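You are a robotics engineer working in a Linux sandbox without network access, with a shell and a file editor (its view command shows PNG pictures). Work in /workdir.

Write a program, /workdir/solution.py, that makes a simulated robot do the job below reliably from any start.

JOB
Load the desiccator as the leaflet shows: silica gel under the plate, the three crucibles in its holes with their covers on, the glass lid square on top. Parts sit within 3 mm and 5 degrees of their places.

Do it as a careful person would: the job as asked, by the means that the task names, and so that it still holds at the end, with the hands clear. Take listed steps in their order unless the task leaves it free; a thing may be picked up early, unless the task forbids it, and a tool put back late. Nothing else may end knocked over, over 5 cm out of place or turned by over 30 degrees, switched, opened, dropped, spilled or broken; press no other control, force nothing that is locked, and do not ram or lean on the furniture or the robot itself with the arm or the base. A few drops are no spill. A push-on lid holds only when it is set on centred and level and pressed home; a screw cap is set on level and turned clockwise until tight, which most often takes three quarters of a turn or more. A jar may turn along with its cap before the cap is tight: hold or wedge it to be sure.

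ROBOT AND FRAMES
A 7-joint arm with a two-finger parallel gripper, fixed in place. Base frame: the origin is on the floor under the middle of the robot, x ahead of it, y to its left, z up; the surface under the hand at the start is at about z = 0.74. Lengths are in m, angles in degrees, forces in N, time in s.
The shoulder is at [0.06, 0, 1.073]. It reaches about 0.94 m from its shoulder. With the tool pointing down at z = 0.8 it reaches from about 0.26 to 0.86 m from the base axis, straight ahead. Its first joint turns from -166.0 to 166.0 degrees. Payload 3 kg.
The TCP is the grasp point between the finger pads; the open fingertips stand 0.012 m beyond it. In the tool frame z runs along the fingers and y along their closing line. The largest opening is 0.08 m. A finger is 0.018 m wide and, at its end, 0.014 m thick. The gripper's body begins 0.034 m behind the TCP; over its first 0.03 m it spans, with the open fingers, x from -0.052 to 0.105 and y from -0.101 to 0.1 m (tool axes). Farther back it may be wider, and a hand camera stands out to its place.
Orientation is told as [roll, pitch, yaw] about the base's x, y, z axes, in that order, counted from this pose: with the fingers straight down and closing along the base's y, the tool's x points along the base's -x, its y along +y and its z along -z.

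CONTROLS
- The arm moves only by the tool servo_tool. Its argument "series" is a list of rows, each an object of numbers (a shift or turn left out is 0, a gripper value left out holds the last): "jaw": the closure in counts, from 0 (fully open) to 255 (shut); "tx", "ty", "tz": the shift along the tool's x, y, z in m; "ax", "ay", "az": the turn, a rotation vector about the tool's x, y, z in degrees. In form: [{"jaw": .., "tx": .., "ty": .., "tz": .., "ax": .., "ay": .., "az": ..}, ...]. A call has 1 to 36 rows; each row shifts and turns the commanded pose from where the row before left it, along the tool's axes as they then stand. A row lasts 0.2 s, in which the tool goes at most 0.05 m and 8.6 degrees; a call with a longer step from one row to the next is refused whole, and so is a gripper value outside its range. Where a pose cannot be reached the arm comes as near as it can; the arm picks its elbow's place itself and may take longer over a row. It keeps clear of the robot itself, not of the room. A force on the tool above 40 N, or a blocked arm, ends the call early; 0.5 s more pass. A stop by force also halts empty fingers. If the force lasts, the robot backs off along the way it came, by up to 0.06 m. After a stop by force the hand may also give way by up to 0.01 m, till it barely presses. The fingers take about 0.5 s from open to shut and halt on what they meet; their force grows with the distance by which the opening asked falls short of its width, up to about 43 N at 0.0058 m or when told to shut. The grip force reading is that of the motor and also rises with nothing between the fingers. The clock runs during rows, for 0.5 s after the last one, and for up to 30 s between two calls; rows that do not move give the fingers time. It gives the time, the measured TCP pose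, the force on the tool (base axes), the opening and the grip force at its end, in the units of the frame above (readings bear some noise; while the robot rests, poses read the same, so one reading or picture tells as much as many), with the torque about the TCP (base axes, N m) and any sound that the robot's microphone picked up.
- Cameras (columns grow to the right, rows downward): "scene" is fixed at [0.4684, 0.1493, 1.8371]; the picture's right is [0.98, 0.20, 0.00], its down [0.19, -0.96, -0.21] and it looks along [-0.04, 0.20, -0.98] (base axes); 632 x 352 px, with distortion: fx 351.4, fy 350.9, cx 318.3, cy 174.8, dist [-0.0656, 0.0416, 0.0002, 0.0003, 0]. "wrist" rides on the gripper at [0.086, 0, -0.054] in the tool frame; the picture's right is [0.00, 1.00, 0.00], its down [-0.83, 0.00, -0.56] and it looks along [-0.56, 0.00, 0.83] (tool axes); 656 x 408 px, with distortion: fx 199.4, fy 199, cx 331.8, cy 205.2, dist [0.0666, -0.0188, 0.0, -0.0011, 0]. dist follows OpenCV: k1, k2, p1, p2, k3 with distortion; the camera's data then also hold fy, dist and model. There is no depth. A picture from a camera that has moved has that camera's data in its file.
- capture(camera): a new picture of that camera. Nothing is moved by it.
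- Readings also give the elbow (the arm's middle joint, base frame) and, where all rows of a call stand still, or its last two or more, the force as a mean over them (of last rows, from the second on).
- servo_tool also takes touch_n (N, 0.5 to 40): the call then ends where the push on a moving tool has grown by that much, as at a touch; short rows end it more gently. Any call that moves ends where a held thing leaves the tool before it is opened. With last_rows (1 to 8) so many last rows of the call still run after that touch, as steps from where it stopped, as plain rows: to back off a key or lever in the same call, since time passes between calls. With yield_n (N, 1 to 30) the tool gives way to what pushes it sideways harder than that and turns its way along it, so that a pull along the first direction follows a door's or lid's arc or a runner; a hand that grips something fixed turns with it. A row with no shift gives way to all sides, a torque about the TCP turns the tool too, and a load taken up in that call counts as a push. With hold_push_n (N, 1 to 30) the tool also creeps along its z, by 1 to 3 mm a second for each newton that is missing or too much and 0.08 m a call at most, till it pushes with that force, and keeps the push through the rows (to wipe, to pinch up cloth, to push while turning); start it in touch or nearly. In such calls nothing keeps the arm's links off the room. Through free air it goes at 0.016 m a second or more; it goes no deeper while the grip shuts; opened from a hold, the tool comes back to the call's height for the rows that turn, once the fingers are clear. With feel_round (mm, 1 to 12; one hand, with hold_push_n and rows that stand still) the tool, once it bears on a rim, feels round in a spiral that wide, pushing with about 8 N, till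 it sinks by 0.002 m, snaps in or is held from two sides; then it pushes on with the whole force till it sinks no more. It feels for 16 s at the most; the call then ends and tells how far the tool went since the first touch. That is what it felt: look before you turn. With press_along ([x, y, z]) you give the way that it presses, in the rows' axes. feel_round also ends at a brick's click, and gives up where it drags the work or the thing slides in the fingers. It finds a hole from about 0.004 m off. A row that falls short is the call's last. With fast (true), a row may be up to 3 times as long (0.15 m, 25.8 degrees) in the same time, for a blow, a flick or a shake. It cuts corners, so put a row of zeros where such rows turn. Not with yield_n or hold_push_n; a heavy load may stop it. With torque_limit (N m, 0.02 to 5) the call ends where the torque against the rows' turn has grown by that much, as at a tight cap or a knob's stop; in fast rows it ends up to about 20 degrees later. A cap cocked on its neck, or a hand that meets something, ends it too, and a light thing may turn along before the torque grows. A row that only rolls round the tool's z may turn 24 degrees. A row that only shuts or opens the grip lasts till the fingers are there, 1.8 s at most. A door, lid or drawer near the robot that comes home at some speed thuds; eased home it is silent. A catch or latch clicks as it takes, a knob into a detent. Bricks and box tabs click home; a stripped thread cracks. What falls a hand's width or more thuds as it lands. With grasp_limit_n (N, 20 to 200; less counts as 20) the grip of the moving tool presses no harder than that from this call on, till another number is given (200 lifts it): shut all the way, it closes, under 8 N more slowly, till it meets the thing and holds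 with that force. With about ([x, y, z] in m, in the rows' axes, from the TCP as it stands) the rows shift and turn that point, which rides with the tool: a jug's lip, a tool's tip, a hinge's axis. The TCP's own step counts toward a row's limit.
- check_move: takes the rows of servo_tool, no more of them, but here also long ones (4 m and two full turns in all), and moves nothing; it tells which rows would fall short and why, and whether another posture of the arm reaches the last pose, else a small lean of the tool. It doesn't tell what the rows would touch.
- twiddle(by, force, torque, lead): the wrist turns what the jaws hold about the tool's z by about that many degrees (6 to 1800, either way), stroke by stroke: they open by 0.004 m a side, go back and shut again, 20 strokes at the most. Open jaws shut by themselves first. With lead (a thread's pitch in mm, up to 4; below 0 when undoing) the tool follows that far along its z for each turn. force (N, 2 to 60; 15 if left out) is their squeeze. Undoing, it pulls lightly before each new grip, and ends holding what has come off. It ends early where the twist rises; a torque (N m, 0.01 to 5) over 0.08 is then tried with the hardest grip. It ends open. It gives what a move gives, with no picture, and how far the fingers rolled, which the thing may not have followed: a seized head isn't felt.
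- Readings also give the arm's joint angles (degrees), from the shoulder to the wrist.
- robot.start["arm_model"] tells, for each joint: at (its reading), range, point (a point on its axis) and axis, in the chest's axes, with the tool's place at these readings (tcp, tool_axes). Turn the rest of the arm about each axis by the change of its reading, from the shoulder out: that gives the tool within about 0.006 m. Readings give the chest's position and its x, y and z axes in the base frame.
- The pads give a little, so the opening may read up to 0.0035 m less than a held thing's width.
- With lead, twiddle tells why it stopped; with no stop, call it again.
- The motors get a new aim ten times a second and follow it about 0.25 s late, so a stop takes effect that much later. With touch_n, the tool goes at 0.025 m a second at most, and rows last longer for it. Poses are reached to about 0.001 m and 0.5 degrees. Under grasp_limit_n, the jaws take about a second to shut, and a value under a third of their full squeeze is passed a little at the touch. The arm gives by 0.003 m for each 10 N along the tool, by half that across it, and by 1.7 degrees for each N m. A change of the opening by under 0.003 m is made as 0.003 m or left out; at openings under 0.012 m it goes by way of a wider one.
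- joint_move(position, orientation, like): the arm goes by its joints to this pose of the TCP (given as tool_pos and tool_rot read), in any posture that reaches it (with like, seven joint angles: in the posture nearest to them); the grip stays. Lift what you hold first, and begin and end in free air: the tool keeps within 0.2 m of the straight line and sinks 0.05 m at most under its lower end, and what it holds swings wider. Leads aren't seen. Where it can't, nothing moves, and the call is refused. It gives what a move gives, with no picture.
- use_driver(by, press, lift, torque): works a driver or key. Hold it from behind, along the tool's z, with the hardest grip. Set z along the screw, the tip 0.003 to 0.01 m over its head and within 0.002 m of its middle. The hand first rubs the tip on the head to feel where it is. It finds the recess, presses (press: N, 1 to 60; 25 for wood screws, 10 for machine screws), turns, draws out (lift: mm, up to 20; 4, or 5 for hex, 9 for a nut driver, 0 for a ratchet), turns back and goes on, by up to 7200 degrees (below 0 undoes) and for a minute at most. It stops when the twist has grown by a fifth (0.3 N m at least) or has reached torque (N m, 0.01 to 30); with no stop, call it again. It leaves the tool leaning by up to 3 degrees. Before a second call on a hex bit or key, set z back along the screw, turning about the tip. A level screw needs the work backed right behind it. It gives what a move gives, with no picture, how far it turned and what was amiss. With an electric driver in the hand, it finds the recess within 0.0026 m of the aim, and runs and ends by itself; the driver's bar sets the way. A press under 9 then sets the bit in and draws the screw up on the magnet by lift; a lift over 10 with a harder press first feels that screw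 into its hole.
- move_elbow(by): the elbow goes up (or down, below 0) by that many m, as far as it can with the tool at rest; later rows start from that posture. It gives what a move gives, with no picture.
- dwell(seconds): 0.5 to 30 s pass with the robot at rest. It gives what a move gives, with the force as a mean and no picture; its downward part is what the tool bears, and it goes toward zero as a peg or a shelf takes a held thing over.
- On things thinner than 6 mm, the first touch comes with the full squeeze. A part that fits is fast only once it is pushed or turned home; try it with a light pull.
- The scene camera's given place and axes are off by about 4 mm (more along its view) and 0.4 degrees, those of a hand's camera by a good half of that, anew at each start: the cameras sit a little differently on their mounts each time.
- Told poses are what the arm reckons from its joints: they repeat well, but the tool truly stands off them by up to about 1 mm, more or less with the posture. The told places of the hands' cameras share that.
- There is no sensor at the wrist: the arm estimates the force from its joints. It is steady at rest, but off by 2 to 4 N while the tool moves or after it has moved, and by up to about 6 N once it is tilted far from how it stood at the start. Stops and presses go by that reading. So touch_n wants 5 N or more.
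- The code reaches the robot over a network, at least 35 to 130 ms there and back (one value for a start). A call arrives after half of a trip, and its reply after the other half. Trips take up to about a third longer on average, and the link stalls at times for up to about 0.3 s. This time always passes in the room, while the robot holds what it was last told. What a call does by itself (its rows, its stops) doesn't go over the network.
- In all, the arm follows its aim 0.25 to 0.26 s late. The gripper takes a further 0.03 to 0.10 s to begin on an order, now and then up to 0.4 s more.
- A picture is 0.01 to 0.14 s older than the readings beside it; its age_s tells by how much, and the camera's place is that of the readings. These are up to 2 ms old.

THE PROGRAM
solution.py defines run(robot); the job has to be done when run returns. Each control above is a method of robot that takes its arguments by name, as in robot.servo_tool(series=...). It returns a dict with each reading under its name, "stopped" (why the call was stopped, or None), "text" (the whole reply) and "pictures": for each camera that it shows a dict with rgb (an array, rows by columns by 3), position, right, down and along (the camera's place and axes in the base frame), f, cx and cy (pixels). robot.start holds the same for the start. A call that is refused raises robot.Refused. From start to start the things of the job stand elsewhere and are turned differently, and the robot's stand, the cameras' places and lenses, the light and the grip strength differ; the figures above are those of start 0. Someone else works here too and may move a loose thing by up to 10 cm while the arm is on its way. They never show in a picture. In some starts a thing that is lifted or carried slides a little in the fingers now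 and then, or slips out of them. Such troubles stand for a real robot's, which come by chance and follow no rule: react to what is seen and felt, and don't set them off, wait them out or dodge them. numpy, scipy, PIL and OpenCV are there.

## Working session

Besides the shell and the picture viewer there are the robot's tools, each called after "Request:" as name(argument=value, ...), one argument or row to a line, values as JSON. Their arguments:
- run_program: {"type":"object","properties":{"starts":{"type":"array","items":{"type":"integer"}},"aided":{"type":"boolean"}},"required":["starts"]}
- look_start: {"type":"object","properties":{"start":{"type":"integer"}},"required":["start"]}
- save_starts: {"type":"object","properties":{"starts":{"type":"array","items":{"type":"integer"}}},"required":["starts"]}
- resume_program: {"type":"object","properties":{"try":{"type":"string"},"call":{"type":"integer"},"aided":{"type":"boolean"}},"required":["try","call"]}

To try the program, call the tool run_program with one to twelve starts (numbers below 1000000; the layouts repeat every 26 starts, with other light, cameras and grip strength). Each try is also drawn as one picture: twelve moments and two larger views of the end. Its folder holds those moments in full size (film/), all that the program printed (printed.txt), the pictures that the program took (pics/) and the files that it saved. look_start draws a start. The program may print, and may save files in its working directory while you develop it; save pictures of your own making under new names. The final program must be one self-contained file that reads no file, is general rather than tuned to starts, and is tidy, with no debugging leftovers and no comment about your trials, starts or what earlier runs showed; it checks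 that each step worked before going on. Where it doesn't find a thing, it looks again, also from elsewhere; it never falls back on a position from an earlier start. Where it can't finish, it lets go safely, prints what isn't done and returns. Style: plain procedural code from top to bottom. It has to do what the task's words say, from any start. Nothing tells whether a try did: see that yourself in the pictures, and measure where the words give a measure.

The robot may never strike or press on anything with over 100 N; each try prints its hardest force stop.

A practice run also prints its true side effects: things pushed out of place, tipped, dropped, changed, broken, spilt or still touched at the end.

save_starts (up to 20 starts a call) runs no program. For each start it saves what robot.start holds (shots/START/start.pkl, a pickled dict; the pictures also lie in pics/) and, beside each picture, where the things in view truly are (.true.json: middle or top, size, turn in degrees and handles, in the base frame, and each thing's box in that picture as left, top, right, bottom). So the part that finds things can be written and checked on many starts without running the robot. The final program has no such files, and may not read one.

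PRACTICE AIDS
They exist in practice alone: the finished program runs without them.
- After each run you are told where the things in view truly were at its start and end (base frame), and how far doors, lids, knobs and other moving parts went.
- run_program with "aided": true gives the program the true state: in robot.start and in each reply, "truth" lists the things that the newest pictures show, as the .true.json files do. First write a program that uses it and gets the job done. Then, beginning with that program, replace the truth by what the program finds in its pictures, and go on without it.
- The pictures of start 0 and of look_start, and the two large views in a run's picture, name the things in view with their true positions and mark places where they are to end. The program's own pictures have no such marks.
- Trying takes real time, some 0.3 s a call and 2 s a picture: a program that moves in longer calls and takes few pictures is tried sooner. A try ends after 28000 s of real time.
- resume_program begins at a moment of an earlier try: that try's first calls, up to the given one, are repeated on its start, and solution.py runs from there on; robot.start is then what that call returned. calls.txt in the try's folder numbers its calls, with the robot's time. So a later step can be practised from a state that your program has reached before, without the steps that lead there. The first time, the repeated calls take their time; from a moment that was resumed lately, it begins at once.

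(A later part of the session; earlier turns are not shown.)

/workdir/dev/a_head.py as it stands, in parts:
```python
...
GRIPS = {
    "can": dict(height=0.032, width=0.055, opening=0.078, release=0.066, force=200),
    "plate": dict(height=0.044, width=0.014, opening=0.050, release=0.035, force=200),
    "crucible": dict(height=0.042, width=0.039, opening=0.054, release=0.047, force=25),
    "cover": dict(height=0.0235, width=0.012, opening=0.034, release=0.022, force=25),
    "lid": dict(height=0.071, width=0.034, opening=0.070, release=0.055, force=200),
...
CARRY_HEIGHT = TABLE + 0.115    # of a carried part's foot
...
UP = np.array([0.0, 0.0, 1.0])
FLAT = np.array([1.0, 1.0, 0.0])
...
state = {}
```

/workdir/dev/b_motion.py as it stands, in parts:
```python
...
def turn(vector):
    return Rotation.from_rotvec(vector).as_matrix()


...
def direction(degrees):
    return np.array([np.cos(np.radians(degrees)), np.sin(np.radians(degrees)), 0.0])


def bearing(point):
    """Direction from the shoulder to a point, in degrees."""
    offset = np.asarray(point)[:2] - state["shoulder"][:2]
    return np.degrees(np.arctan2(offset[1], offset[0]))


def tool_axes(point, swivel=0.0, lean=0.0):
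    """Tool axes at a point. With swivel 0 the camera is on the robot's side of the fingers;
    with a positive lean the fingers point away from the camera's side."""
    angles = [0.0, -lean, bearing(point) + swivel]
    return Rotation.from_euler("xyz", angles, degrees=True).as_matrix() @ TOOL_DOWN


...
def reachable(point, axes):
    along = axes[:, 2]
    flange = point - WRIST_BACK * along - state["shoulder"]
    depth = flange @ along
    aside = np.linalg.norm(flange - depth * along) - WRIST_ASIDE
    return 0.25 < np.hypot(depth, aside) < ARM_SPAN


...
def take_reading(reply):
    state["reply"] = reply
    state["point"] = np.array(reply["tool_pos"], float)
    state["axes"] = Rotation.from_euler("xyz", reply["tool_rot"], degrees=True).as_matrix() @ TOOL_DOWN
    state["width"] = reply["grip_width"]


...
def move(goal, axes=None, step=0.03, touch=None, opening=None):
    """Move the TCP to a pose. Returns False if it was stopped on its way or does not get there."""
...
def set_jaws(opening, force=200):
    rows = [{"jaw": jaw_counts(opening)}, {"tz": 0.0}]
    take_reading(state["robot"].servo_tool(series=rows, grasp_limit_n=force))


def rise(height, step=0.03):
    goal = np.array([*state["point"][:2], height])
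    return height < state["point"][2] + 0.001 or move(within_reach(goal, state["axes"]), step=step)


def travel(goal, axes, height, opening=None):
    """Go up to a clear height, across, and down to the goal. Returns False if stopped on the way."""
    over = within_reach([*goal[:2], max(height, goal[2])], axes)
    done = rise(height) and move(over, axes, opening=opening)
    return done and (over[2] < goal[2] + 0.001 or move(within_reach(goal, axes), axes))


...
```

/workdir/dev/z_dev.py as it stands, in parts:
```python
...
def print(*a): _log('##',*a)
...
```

View /workdir/view/a.png

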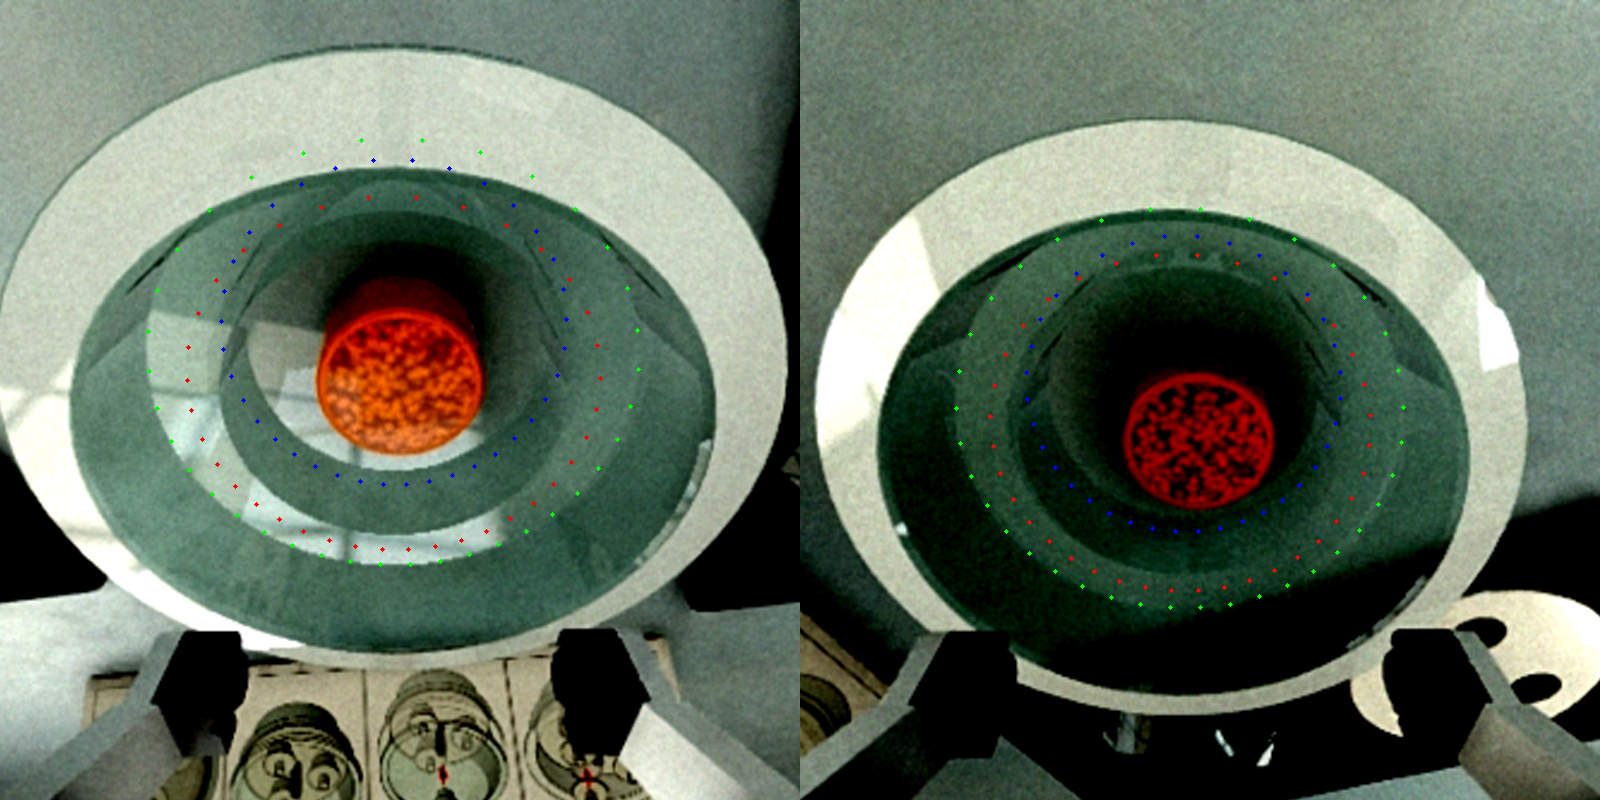

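```bash
cd /workdir; cat > dev/x_drop.py <<'E'
def run(robot):
    state.update(robot=robot, shoulder=np.array([0.06, 0.0, 1.073]), mount_error=np.zeros(6), mounts=[], parts=[], held=None)
    take_reading(robot.start)
    def can():
        x=[x for x in robot.capture(camera='wrist')['truth'] if x['name'].endswith('can')][0]; return np.array(x['centre']),x['tilt']
    home=[np.array(x['centre']) for x in robot.start['truth'] if x['name'].endswith('can')][0]; move(home+UP*0.12,tool_axes(home))
    for name,h,drop,force,ops in (('tiny',.034,.003,200,[.066]),('twostage',.034,.0135,20,[.0548,.066]),('wide',.034,.0135,20,[.08]),('narrow',.034,.0135,20,[.0565])):
        out=[]
        for k in range(12):
            c,_=can(); p=c+UP*(h-0.015); A=tool_axes(p)
            move(p+UP*.01,A,opening=0.078); move(p,A,0.01); set_jaws(0,force); rise(p[2]+0.015,0.015)
            q=home+UP*drop+(p-c)
            move(q,A,0.01); c1,t1=can()
            for op in ops: set_jaws(op,force)
            set_jaws(0.078); c2,t2=can(); d=(c2-c1)@A*1000
            out.append('%d,%d/%d'%tuple(np.round(d)))
        print(name,' '.join(out))
    # drag by the top
    for press in (5,8):
      for back in (0.014,):
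        c,_=can(); u=direction(bearing(c)+90); A=tool_axes(c); A=turn(np.cross(UP,u)*np.radians(22))@A
        side=np.sign(A[:,1]@u); tip=A@np.array([0,side*0.054,0.012])
        p=c+UP*0.015-back*u-tip
        rise(0.83); move(p+UP*.01,A,opening=.08); move(p-UP*.004,A,0.002,touch=press); z=state['point'][2]-p[2]; f=state['reply']['force']
        move(state['point']+u*0.015,step=0.003); f2=state['reply']['force']; c2,t=can(); rise(0.83); c3,t3=can()
        print('drag',press,round(z*1000,1),f,f2,np.round((c2-c)@u*1000),t,np.round((c3-c)*1000),t3)
E
cat dev/a_head.py dev/b_motion.py dev/x_drop.py > solution.py
```

```text
(no output)
```

Request:
run_program(
  starts=[14,18],
  aided=true,
)

```text
start 14: the program ran to its end; ended at 495 s after 508 calls; force stops 0; side effects: none; picture: runs/014_start14/film.png
truly, at the start (base frame, m): desiccator bowl middle [0.431, 0.479, 0.783], turned -42.0 degrees; silica gel can middle [0.764, 0.106, 0.755], turned 138.0 degrees; porcelain plate middle [0.177, 0.566, 0.77], turned -27.0 degrees; crucible middle [0.584, 0.345, 0.764], turned -45.0 degrees; crucible cover middle [0.366, 0.329, 0.751], turned -125.0 degrees; crucible middle [0.635, 0.294, 0.764], turned -45.0 degrees; crucible cover middle [0.576, 0.235, 0.755], turned -45.0 degrees; crucible middle [0.686, 0.243, 0.764], turned -45.0 degrees; crucible cover middle [0.628, 0.182, 0.755], turned -45.0 degrees; desiccator lid middle [0.319, 0.698, 0.783], turned -47.0 degrees; crucible tray middle [0.629, 0.24, 0.745], turned -45.0 degrees
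truly, at the end (base frame, m): desiccator bowl middle [0.431, 0.479, 0.783], turned -42.0 degrees; silica gel can middle [0.76, 0.124, 0.755], turned 132.0 degrees; porcelain plate middle [0.177, 0.566, 0.77], turned -27.0 degrees; crucible middle [0.584, 0.345, 0.764], turned -45.0 degrees; crucible cover middle [0.366, 0.329, 0.751], turned -125.0 degrees; crucible middle [0.635, 0.294, 0.764], turned -45.0 degrees; crucible cover middle [0.576, 0.235, 0.755], turned -45.0 degrees; crucible middle [0.686, 0.243, 0.764], turned -45.0 degrees; desiccator lid middle [0.319, 0.698, 0.783], turned -47.0 degrees; crucible tray middle [0.629, 0.24, 0.745], turned -45.0 degrees
tiny -1,0/3 -1,2/4 -1,0/4 0,-1/3 -1,-1/2 0,0/4 0,0/3 0,0/3 0,0/3 0,0/3 0,0/4 0,0/4
twostage 0,0/13 0,0/14 0,0/14 0,0/14 0,0/13 -1,1/13 1,0/14 0,0/14 0,0/14 0,-1/13 0,1/13 0,-2/14
wide 0,0/13 -1,1/14 0,0/15 0,0/13 0,0/14 0,0/14 -5,8/13 1,0/13 0,1/13 0,-1/13 0,0/14 0,0/13
narrow 1,0/14 0,0/13 0,0/13 0,-1/13 -1,0/13 -1,1/13 0,0/15 -1,0/13 0,0/14 0,0/14 0,2/14 0,0/7
drag 5 0.2 [0.5, 1.0, 0.0] [-0.3, -0.2, 0.1] 4.0 0 [-2.  4.  0.] 0
drag 8 -0.4 [-1.7, -0.8, 4.6] [-1.8, -2.2, 5.0] 14.0 0 [-2. 14.  0.] 0

start 18: the program ran to its end; ended at 465 s after 508 calls; force stops 0; side effects: none; picture: runs/014_start18/film.png
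truly, at the start (base frame, m): desiccator bowl middle [0.45, 0.417, 0.783], turned -32.0 degrees; silica gel can middle [0.748, -0.006, 0.755], turned -159.0 degrees; porcelain plate middle [0.19, 0.518, 0.77], turned -28.0 degrees; crucible middle [0.619, 0.31, 0.764], turned -45.0 degrees; crucible cover middle [0.502, 0.19, 0.751], turned 10.0 degrees; crucible middle [0.67, 0.259, 0.764], turned -45.0 degrees; crucible cover middle [0.611, 0.199, 0.755], turned -45.0 degrees; crucible middle [0.721, 0.208, 0.764], turned -45.0 degrees; crucible cover middle [0.663, 0.147, 0.755], turned -45.0 degrees; desiccator lid middle [0.334, 0.648, 0.783], turned -48.0 degrees; crucible tray middle [0.665, 0.205, 0.745], turned -45.0 degrees; desiccator tray middle [0.269, 0.589, 0.745], turned -48.0 degrees
truly, at the end (base frame, m): desiccator bowl middle [0.45, 0.417, 0.783], turned -32.0 degrees; silica gel can middle [0.739, 0.014, 0.755], turned -142.0 degrees; porcelain plate middle [0.19, 0.518, 0.77], turned -28.0 degrees; crucible middle [0.619, 0.31, 0.764], turned -45.0 degrees; crucible cover middle [0.502, 0.19, 0.751], turned 10.0 degrees; crucible middle [0.67, 0.259, 0.764], turned -45.0 degrees; crucible cover middle [0.611, 0.199, 0.755], turned -45.0 degrees; crucible middle [0.721, 0.208, 0.764], turned -45.0 degrees; crucible cover middle [0.663, 0.147, 0.755], turned -45.0 degrees; desiccator lid middle [0.334, 0.648, 0.783], turned -48.0 degrees; crucible tray middle [0.665, 0.205, 0.745], turned -45.0 degrees
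tiny 0,-1/3 -1,0/3 1,1/2 -1,0/3 0,0/3 0,0/4 0,-1/3 0,0/3 0,2/3 0,0/3 -3,-1/4 1,0/3
twostage 0,0/13 0,0/14 0,-1/13 0,0/13 0,0/14 0,0/14 0,0/14 0,0/14 0,-1/14 -1,0/13 0,0/13 0,8/14
wide -1,0/13 0,0/13 0,0/14 -1,0/14 0,0/13 0,1/14 -1,0/14 -7,-2/14 -1,0/13 0,0/13 0,1/14 0,-1/14
narrow 0,5/13 0,0/14 0,0/14 1,0/14 0,0/14 -5,-1/14 -1,-6/14 0,0/13 0,-1/14 1,-1/13 0,0/13 9,1/13
drag 5 -0.6 [0.5, 1.0, 2.2] [1.3, 2.7, 2.1] 4.0 0 [-1.  4.  0.] 0
drag 8 -0.4 [1.3, -1.0, 2.9] [1.7, -0.5, 2.5] 16.0 0 [ 1. 16.  0.] 0
```

```bash
cd /workdir; cat > dev/x_slip.py <<'E'
def run(robot):
    state.update(robot=robot, shoulder=np.array([0.06, 0.0, 1.073]), mount_error=np.zeros(6), mounts=[], parts=[], held=None)
    take_reading(robot.start)
    def near(kind,p):
        L=[x for x in robot.capture(camera='wrist')['truth'] if x['name'].endswith(kind)]
        x=min(L,key=lambda x:np.linalg.norm((np.array(x['centre'])-p)[:2])); return np.array(x['centre']),x['tilt'],x['size'][2]
    out=[]; n=0
    for kind in ('cover','plate','lid','can'):
      g=GRIPS[kind]
      for x in [x for x in robot.start['truth'] if x['name'].endswith(kind)][-2:]:
        c=np.array(x['centre']); hh=x['size'][2]/2; home=c.copy()
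        if x['tilt']>2 or not reachable(c+UP*.1,tool_axes(c)): continue
        travel(c+UP*0.1,tool_axes(c),0.9,g['opening'])
        for k in range(14 if kind=='cover' else 7):
            p=c+UP*(g['height']-hh); A=tool_axes(p); h=home+UP*(g['height']-hh)
            move(p+UP*.03,A,opening=g['opening']); move(p,A,0.01); set_jaws(0,g['force']); t0=state['reply']['t']; n+=1
            top=h*FLAT+UP*(CARRY_HEIGHT+g['height']); far=top-0.08*direction(bearing(top))
            for i,(q,st) in enumerate(((p+UP*.03,.015),(top,.03),(far,.008),(top,.008),(h+UP*.001,.015))):
                ok=move(q,A,st)
                if not ok: break
            if ok: set_jaws(g['release']); c=home.copy(); continue
            dz=state['point'][2]-h[2]; t1=state['reply']['t']; why=state['reply']['stopped'][:40]
            set_jaws(g['opening']); rise(0.88); c,t,_=near(kind,state['point'])
            out.append('%s leg%d dz%.0f dt%.1f tilt%d off%.0f z%.3f %s'%(kind,i,dz*1000,t1-t0,t,1000*np.linalg.norm((c-state['point'])[:2]),c[2],why))
            if t>3: break
    print(n,'lifts;','\n'.join(out))
E
cat dev/a_head.py dev/b_motion.py dev/x_slip.py > solution.py
```

```text
(no output)
```

Request:
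run_program(
  starts=[19,15,23,18],
  aided=true,
)

```text
start 19: the program ran to its end; ended at 809 s after 450 calls; force stops 0; side effects: none; picture: runs/015_start19/film.png
truly, at the start (base frame, m): desiccator bowl middle [0.539, 0.466, 0.783], turned -56.0 degrees; silica gel can middle [0.775, 0.036, 0.755], turned 0.0 degrees; porcelain plate middle [0.219, 0.577, 0.77], turned -27.0 degrees; crucible middle [0.655, 0.345, 0.764], turned -45.0 degrees; crucible cover middle [0.573, 0.194, 0.751], turned 137.0 degrees; crucible middle [0.706, 0.294, 0.764], turned -45.0 degrees; crucible cover middle [0.646, 0.235, 0.755], turned -45.0 degrees; crucible middle [0.757, 0.243, 0.764], turned -45.0 degrees; crucible cover middle [0.699, 0.182, 0.755], turned -45.0 degrees; desiccator lid middle [0.362, 0.708, 0.783], turned -47.0 degrees; crucible tray middle [0.7, 0.24, 0.745], turned -45.0 degrees
truly, at the end (base frame, m): desiccator bowl middle [0.539, 0.466, 0.783], turned -56.0 degrees; silica gel can middle [0.775, 0.036, 0.755], turned -7.0 degrees; porcelain plate middle [0.219, 0.579, 0.77], turned -26.0 degrees; crucible middle [0.655, 0.345, 0.764], turned -45.0 degrees; crucible cover middle [0.573, 0.194, 0.751], turned 137.0 degrees; crucible middle [0.706, 0.294, 0.764], turned -45.0 degrees; crucible cover middle [0.651, 0.236, 0.755], turned -33.0 degrees; crucible middle [0.757, 0.243, 0.764], turned -45.0 degrees; crucible cover middle [0.701, 0.182, 0.755], turned -40.0 degrees; desiccator lid middle [0.365, 0.712, 0.783], turned -49.0 degrees; crucible tray middle [0.7, 0.24, 0.745], turned -45.0 degrees
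49 lifts; can leg0 dz30 dt1.7 tilt0 off2 z0.755 stopped in row 4: the held thing left th
can leg1 dz115 dt2.8 tilt0 off22 z0.755 stopped in row 4: the held thing left th
can leg2 dz115 dt5.8 tilt0 off19 z0.755 stopped in row 12: the held thing left t

start 15: the program ran to its end; ended at 709 s after 389 calls; force stops 0; side effects: none; picture: runs/015_start15/film.png
truly, at the start (base frame, m): desiccator bowl middle [0.479, 0.416, 0.783], turned -50.0 degrees; silica gel can middle [0.864, 0.037, 0.755], turned 99.0 degrees; porcelain plate middle [0.26, 0.539, 0.77], turned -24.0 degrees; crucible middle [0.69, 0.31, 0.764], turned -45.0 degrees; crucible cover middle [0.588, 0.183, 0.753], turned 108.0 degrees; crucible middle [0.741, 0.259, 0.764], turned -45.0 degrees; crucible cover middle [0.682, 0.199, 0.755], turned -45.0 degrees; crucible middle [0.792, 0.208, 0.764], turned -45.0 degrees; crucible cover middle [0.734, 0.147, 0.755], turned -45.0 degrees; desiccator lid middle [0.394, 0.679, 0.783], turned -44.0 degrees
truly, at the end (base frame, m): desiccator bowl middle [0.479, 0.416, 0.783], turned -50.0 degrees; silica gel can middle [0.864, 0.037, 0.755], turned 99.0 degrees; porcelain plate middle [0.259, 0.537, 0.77], turned -25.0 degrees; crucible middle [0.69, 0.31, 0.764], turned -45.0 degrees; crucible cover middle [0.588, 0.183, 0.753], turned 107.0 degrees; crucible middle [0.741, 0.259, 0.764], turned -45.0 degrees; crucible cover middle [0.682, 0.199, 0.755], turned -39.0 degrees; crucible middle [0.792, 0.208, 0.764], turned -45.0 degrees; crucible cover middle [0.735, 0.147, 0.755], turned -44.0 degrees; desiccator lid middle [0.395, 0.68, 0.783], turned -43.0 degrees; desiccator tray middle [0.333, 0.615, 0.745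], turned -44.0 degrees; desiccator leaflet middle [0.82, 0.588, 0.873], turned -55.0 degrees
42 lifts;

start 23: the program ran to its end; ended at 675 s after 389 calls; force stops 0; side effects: none; picture: runs/015_start23/film.png
truly, at the start (base frame, m): desiccator bowl middle [0.528, 0.324, 0.783], turned -50.0 degrees; silica gel can middle [0.938, -0.006, 0.755], turned 117.0 degrees; porcelain plate middle [0.299, 0.409, 0.77], turned -20.0 degrees; crucible middle [0.725, 0.204, 0.764], turned -45.0 degrees; crucible cover middle [0.605, 0.085, 0.751], turned -164.0 degrees; crucible middle [0.776, 0.153, 0.764], turned -45.0 degrees; crucible cover middle [0.717, 0.093, 0.755], turned -45.0 degrees; crucible middle [0.827, 0.102, 0.764], turned -45.0 degrees; crucible cover middle [0.769, 0.041, 0.755], turned -45.0 degrees; desiccator lid middle [0.424, 0.558, 0.783], turned -40.0 degrees; desiccator tray middle [0.367, 0.491, 0.745], turned -40.0 degrees
truly, at the end (base frame, m): desiccator bowl middle [0.528, 0.324, 0.783], turned -50.0 degrees; silica gel can middle [0.938, -0.006, 0.755], turned 117.0 degrees; porcelain plate middle [0.298, 0.408, 0.77], turned -19.0 degrees; crucible middle [0.726, 0.204, 0.764], turned -45.0 degrees; crucible cover middle [0.605, 0.085, 0.751], turned -164.0 degrees; crucible middle [0.776, 0.153, 0.764], turned -45.0 degrees; crucible cover middle [0.716, 0.093, 0.755], turned -48.0 degrees; crucible middle [0.827, 0.102, 0.764], turned -45.0 degrees; crucible cover middle [0.772, 0.042, 0.755], turned -53.0 degrees; desiccator lid middle [0.423, 0.559, 0.783], turned -41.0 degrees; desiccator tray middle [0.367, 0.491, 0.745], turned -40.0 degrees; desiccator leaflet middle [0.808, 0.506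, 0.873], turned -48.0 degrees
42 lifts;

start 18: the program ran to its end; ended at 782 s after 443 calls; force stops 0; side effects: none; picture: runs/015_start18/film.png
truly, at the start (base frame, m): desiccator bowl middle [0.45, 0.417, 0.783], turned -32.0 degrees; silica gel can middle [0.748, -0.006, 0.755], turned -159.0 degrees; porcelain plate middle [0.19, 0.518, 0.77], turned -28.0 degrees; crucible middle [0.619, 0.31, 0.764], turned -45.0 degrees; crucible cover middle [0.502, 0.19, 0.751], turned 10.0 degrees; crucible middle [0.67, 0.259, 0.764], turned -45.0 degrees; crucible cover middle [0.611, 0.199, 0.755], turned -45.0 degrees; crucible middle [0.721, 0.208, 0.764], turned -45.0 degrees; crucible cover middle [0.663, 0.147, 0.755], turned -45.0 degrees; desiccator lid middle [0.334, 0.648, 0.783], turned -48.0 degrees; crucible tray middle [0.665, 0.205, 0.745], turned -45.0 degrees; desiccator tray middle [0.269, 0.589, 0.745], turned -48.0 degrees
truly, at the end (base frame, m): desiccator bowl middle [0.45, 0.417, 0.783], turned -32.0 degrees; silica gel can middle [0.747, -0.006, 0.755], turned -161.0 degrees; porcelain plate middle [0.191, 0.519, 0.77], turned -26.0 degrees; crucible middle [0.619, 0.31, 0.764], turned -45.0 degrees; crucible cover middle [0.502, 0.19, 0.751], turned 10.0 degrees; crucible middle [0.67, 0.259, 0.764], turned -45.0 degrees; crucible cover middle [0.613, 0.2, 0.755], turned -38.0 degrees; crucible middle [0.721, 0.208, 0.764], turned -45.0 degrees; crucible cover middle [0.669, 0.149, 0.755], turned -43.0 degrees; desiccator lid middle [0.333, 0.648, 0.783], turned -49.0 degrees; crucible tray middle [0.665, 0.205, 0.745], turned -45.0 degrees
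49 lifts; plate leg0 dz30 dt1.2 tilt0 off2 z0.770 stopped in row 4: the held thing left th
lid leg1 dz110 dt2.7 tilt0 off5 z0.783 stopped in row 4: the held thing left th
lid leg0 dz31 dt1.5 tilt0 off2 z0.783 stopped in row 4: the held thing left th
lid leg0 dz30 dt1.3 tilt0 off0 z0.783 stopped in row 3: the held thing left th
can leg1 dz114 dt2.8 tilt0 off41 z0.755 stopped in row 4: the held thing left th
can leg1 dz115 dt2.8 tilt0 off68 z0.755 stopped in row 4: the held thing left th
```

```bash
cd /workdir; ls; ls dev; cat build.sh dev/build.sh 2>/dev/null; cat dev/a_head.py dev/b_motion.py
```

```text
__pycache__
build.sh
dev
lg.sh
pics
runs
shots
solution.py
start0
view
a_head.py
aid1.py
b_motion.py
c_vision.py
cal0.npy
cals.pkl
d_find.py
e1.py
e2.py
e3.py
e4.py
e_task.py
lib.py
m1.py
m2.py
mot.py
sheet.py
t_cal.py
t_dest.py
t_dim.py
t_far.py
t_held.py
t_loc.py
t_sur.py
t_tilt.py
t_z.py
v.py
vis0.py
x_drop.py
x_slip.py
z_dev.py
#!/bin/bash
cd /workdir; cat dev/a_head.py dev/b_motion.py dev/c_vision.py dev/d_find.py dev/e_task.py > solution.py
[ "$1" = dev ] && cat dev/z_dev.py >> solution.py
python3 -m py_compile solution.py; python3 -m pyflakes solution.py 2>/dev/null; wc -l solution.py
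"""Load a desiccator: silica gel can, plate, three crucibles, their covers, glass lid."""
import cv2
import numpy as np
from scipy.optimize import least_squares
from scipy.spatial.transform import Rotation

# ---------------------------------------------------------------- dimensions (m)
# A part's frame has its origin in the middle of its foot, with z along its axis.

TABLE = 0.74
TRAY_FLOOR = 0.004
TRAY_RIM = 0.010
BOWL_FLOOR = 0.006
BOWL_LEDGE = 0.046
BOWL_RIM = 0.086
BOWL_INSIDE = 0.0755
PLATE_TOP = 0.005
HOLE_RADIUS = 0.0146
HOLE_OFFSET = 0.039
CRUCIBLE_SINK = 0.017       # how far a crucible's foot lies under the plate's top
COVER_SINK = 0.006          # how far a cover's plug reaches into its crucible

# Upright cylinders (radius, bottom, top) that enclose each part.
SOLIDS = {
    "bowl": [(0.090, 0.0, 0.086)],
    "can": [(0.028, 0.0, 0.030)],
    "plate": [(0.073, 0.0, 0.006), (0.0075, 0.0, 0.052)],
    "crucible": [(0.020, 0.0, 0.040)],
    "cover": [(0.022, 0.0, 0.009), (0.006, 0.0, 0.022)],
    "lid": [(0.090, 0.0, 0.007), (0.078, 0.0, 0.025), (0.058, 0.0, 0.042), (0.035, 0.0, 0.050),
            (0.017, 0.0, 0.078)],
}

# Profiles as corners (radius, height) in mm, from the foot outwards, up and back in. With each
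# corner: the sign of the brightness step going outwards (0: either, None: not used) where its circle
# is an outline, where it is a crease, and along the outline of the wall that leads to the next corner.
PROFILES = {
    "can": [(27.6, 0.8, -1, None, -1), (27.6, 29.7, -1, None, None)],
    "plate": [(72.9, 0, None, None, None), (72.9, 4.7, -1, None, None), (7, 4.7, None, 1, 0),
              (7, 50.5, None, None, None), (6, 51.5, 0, None, None)],
    "crucible": [(10.2, 0, 0, None, 0), (19.9, 40, -1, -1, None), (17.7, 40, 1, 1, None),
                 (8, 3, None, None, None)],
    "cover": [(15, 0, None, None, None), (16, 5.9, None, None, None), (21.4, 5.9, -1, None, None),
              (21.9, 8.2, -1, None, None), (5.9, 8.8, None, None, 0), (6.1, 21.2, None, None, None),
              (5.5, 22.1, 0, -1, None)],
    "bowl": [(89.3, 78, None, None, None), (89.3, 86, 0, 0, None), (76.4, 86, 1, 1, None),
             (74.4, 46, None, None, None)],
    "lid": [(89.6, 0, 0, None, None), (89.6, 6.1, 0, None, None), (79.5, 6.1, None, 0, None),
            (11, 50, None, None, None), (11, 58, None, None, None), (16.8, 62, 0, None, 0),
            (16.8, 74, 0, 0, None), (12.9, 78, 0, 0, None)],
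}
GLASS = ("bowl", "lid")
PORCELAIN = ("crucible", "cover")
COUNTS = {"plate": 1, "bowl": 1, "lid": 1, "can": 1, "crucible": 3, "cover": 3}

# The match of its outline with a picture from which a part counts as seen.
SURE = {"plate": 0.6, "bowl": 0.5, "lid": 0.38, "can": 0.55, "crucible": 0.55, "cover": 0.56}
# The least swing of a part in the fingers that the camera tells from none, in degrees.
SWING_SEEN = {"plate": 2.5, "lid": 2.5, "can": 2.5, "crucible": 3.5, "cover": 9.0}

# Height of the TCP over the part's foot, width there, opening to come with, to let go with, squeeze.
GRIPS = {
    "can": dict(height=0.032, width=0.055, opening=0.078, release=0.066, force=200),
    "plate": dict(height=0.044, width=0.014, opening=0.050, release=0.035, force=200),
    "crucible": dict(height=0.042, width=0.039, opening=0.054, release=0.047, force=25),
    "cover": dict(height=0.0235, width=0.012, opening=0.034, release=0.022, force=25),
    "lid": dict(height=0.071, width=0.034, opening=0.070, release=0.055, force=200),
}
CARRY_HEIGHT = TABLE + 0.115    # of a carried part's foot
LEANS = (0, 5, -5, 10, -10, 15, -15, -20, -25, -30, -35, -40, -45)

UP = np.array([0.0, 0.0, 1.0])
FLAT = np.array([1.0, 1.0, 0.0])
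TOOL_DOWN = np.diag([-1.0, 1.0, -1.0])
FULL_OPENING = 0.08
ARM_SPAN = 0.7165           # usable distance from the shoulder to the wrist
WRIST_BACK, WRIST_ASIDE = 0.207, 0.088
SWIVEL_RANGE = (-105.0, 195.0)

state = {}

# ---------------------------------------------------------------- moving the arm

def turn(vector):
    return Rotation.from_rotvec(vector).as_matrix()


def turn_onto(first, second):
    """The least turn that takes one unit vector to another."""
    normal = np.cross(first, second)
    sine = np.linalg.norm(normal)
    return turn(normal / max(sine, 1e-9) * np.arctan2(sine, first @ second))


def direction(degrees):
    return np.array([np.cos(np.radians(degrees)), np.sin(np.radians(degrees)), 0.0])


def bearing(point):
    """Direction from the shoulder to a point, in degrees."""
    offset = np.asarray(point)[:2] - state["shoulder"][:2]
    return np.degrees(np.arctan2(offset[1], offset[0]))


def tool_axes(point, swivel=0.0, lean=0.0):
    """Tool axes at a point. With swivel 0 the camera is on the robot's side of the fingers;
    with a positive lean the fingers point away from the camera's side."""
    angles = [0.0, -lean, bearing(point) + swivel]
    return Rotation.from_euler("xyz", angles, degrees=True).as_matrix() @ TOOL_DOWN


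def swivel_of(point, axes):
    heading = np.degrees(np.arctan2(axes[1, 1], axes[0, 1])) - 90.0
    return (heading - bearing(point) + 135.0) % 360.0 - 135.0


def reachable(point, axes):
    along = axes[:, 2]
    flange = point - WRIST_BACK * along - state["shoulder"]
    depth = flange @ along
    aside = np.linalg.norm(flange - depth * along) - WRIST_ASIDE
    return 0.25 < np.hypot(depth, aside) < ARM_SPAN


def within_reach(point, axes):
    """The point, drawn in towards the robot where the arm would be too short for it."""
    point = np.array(point, float)
    for _ in range(60):
        if reachable(point, axes):
            break
        point -= 0.002 * direction(bearing(point))
    return point


def take_reading(reply):
    state["reply"] = reply
    state["point"] = np.array(reply["tool_pos"], float)
    state["axes"] = Rotation.from_euler("xyz", reply["tool_rot"], degrees=True).as_matrix() @ TOOL_DOWN
    state["width"] = reply["grip_width"]


def rows_to(goal, goal_axes, step):
    """Rows along a straight line as far as the arm's reach allows; the wrist swivels the way that
    its last joint can."""
    start, start_axes = state["point"], state["axes"]
    first, last = swivel_of(start, start_axes), swivel_of(goal, goal_axes)
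    sweep = np.radians(last - first + bearing(goal) - bearing(start))
    rest = Rotation.from_matrix(start_axes.T @ turn(-sweep * UP) @ goal_axes).as_rotvec()
    angle = np.degrees(np.hypot(sweep, np.linalg.norm(rest)))
    count = int(np.ceil(max(np.linalg.norm(goal - start) / step, angle / 7.0, 1e-6)))
    rows, point, axes = [], start, start_axes
    for share in np.arange(1, count + 1) / count:
        next_axes = turn(sweep * share * UP) @ start_axes @ turn(rest * share)
        next_point = start + share * (goal - start)
        if angle > 10.0 and share < 1.0:
            next_point = within_reach(next_point, next_axes)
        shift = axes.T @ (next_point - point)
        shift *= min(1.0, 0.049 / max(np.linalg.norm(shift), 1e-9))
        angles = np.degrees(Rotation.from_matrix(axes.T @ next_axes).as_rotvec())
        rows.append(dict(zip(("tx", "ty", "tz", "ax", "ay", "az"), map(float, [*shift, *angles]))))
        point, axes = point + axes @ shift, next_axes
    return rows


def move(goal, axes=None, step=0.03, touch=None, opening=None):
    """Move the TCP to a pose. Returns False if it was stopped on its way or does not get there."""
    goal = np.asarray(goal, float)
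    axes = state["axes"] if axes is None else axes
    options = {} if touch is None else {"touch_n": touch}
    for _ in range(4):
        rows = rows_to(goal, axes, step)[:35] + [{"tz": 0.0}]
        if opening is not None:
            rows[0]["jaw"] = jaw_counts(opening)
        take_reading(state["robot"].servo_tool(series=rows, **options))
        if state["reply"]["stopped"]:
            return False
        if np.linalg.norm(goal - state["point"]) < 0.004 and np.trace(axes.T @ state["axes"]) > 2.998:
            return True
    return False


def jaw_counts(opening):
    return int(round(255 * (1.0 - np.clip(opening / FULL_OPENING, 0.0, 1.0))))


def set_jaws(opening, force=200):
    rows = [{"jaw": jaw_counts(opening)}, {"tz": 0.0}]
    take_reading(state["robot"].servo_tool(series=rows, grasp_limit_n=force))


def rise(height, step=0.03):
    goal = np.array([*state["point"][:2], height])
    return height < state["point"][2] + 0.001 or move(within_reach(goal, state["axes"]), step=step)


def travel(goal, axes, height, opening=None):
    """Go up to a clear height, across, and down to the goal. Returns False if stopped on the way."""
    over = within_reach([*goal[:2], max(height, goal[2])], axes)
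    done = rise(height) and move(over, axes, opening=opening)
    return done and (over[2] < goal[2] + 0.001 or move(within_reach(goal, axes), axes))


# ---------------------------------------------------------------- choosing a grip

def box_points(xs, ys, zs):
    spans = [np.linspace(a, b, 2 + int(abs(b - a) / 0.008)) for a, b in (xs, ys, zs)]
    return np.stack(np.meshgrid(*spans), -1).reshape(-1, 3)


def hand_points(opening):
    """Points that fill the fingers, the hand's body and its camera, in the tool frame."""
    half = opening / 2
    boxes = [((-0.021, 0.021), (-0.102, 0.102), (-0.040, -0.034)),
             ((-0.030, 0.030), (-0.102, 0.102), (-0.064, -0.060)),
             ((-0.052, -0.045), (-0.022, 0.022), (-0.052, -0.044)),
             ((0.070, 0.105), (-0.022, 0.022), (-0.060, -0.050))]
    for side in (-1, 1):
        boxes.append(((-0.009, 0.009), (side * half, side * (half + 0.014)), (-0.006, 0.012)))
        boxes.append(((-0.010, 0.010), (side * half, side * (half + 0.020)), (-0.020, -0.014)))
        boxes.append(((-0.010, 0.010), (side * half, side * (half + 0.026)), (-0.034, -0.028)))
    return np.vstack([box_points(*box) for box in boxes])


def clearance(points, others):
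    """Least distance from points to the table and to the other parts."""
    least = points[:, 2].min() - TABLE - TRAY_RIM + 0.004
    for other in others:
        apart = np.linalg.norm(points[:, :2] - other["foot"][:2], axis=1)
        above = points[:, 2] - other["foot"][2]
        for radius, _, top in SOLIDS[other["kind"]]:
            aside = apart - radius
            if other["kind"] == "bowl":
                aside = np.maximum(aside, BOWL_INSIDE - apart)
            gaps = np.hypot(np.maximum(aside, 0), np.maximum(above - top, 0))
            least = min(least, gaps.min())
    return least


def grip_pose(part, swivel, lean):
    """Where the TCP stands, and how it is turned, to hold a part."""
    point = to_base(part, GRIPS[part["kind"]]["height"] * UP)
    return point, turn_onto(UP, part["axes"][:, 2]) @ tool_axes(point, swivel, lean)


def best_swivel(part, lean, opening, others, blocked=()):
    """The best (cost, swivel) at which the hand can stand round a part, or None."""
    hand = hand_points(opening)
    others = [other for other in others if distance(other, part) < 0.25]
    choices = []
    for swivel in np.arange(SWIVEL_RANGE[0], SWIVEL_RANGE[1] + 1, 7.5):
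        point, axes = grip_pose(part, swivel, lean)
        if reachable(point, axes):
            gap = clearance(point + hand @ axes.T, others)
            cost = abs(swivel - (0.0 if lean >= 0 else 180.0)) / 60.0
            cost += 3.0 * sum(abs(swivel - bad) < 20.0 for bad in blocked)
            if gap > 0.002:
                choices.append((cost + 0.03 / min(gap, 0.015) - 2.0, swivel))
    return min(choices, default=None)
```

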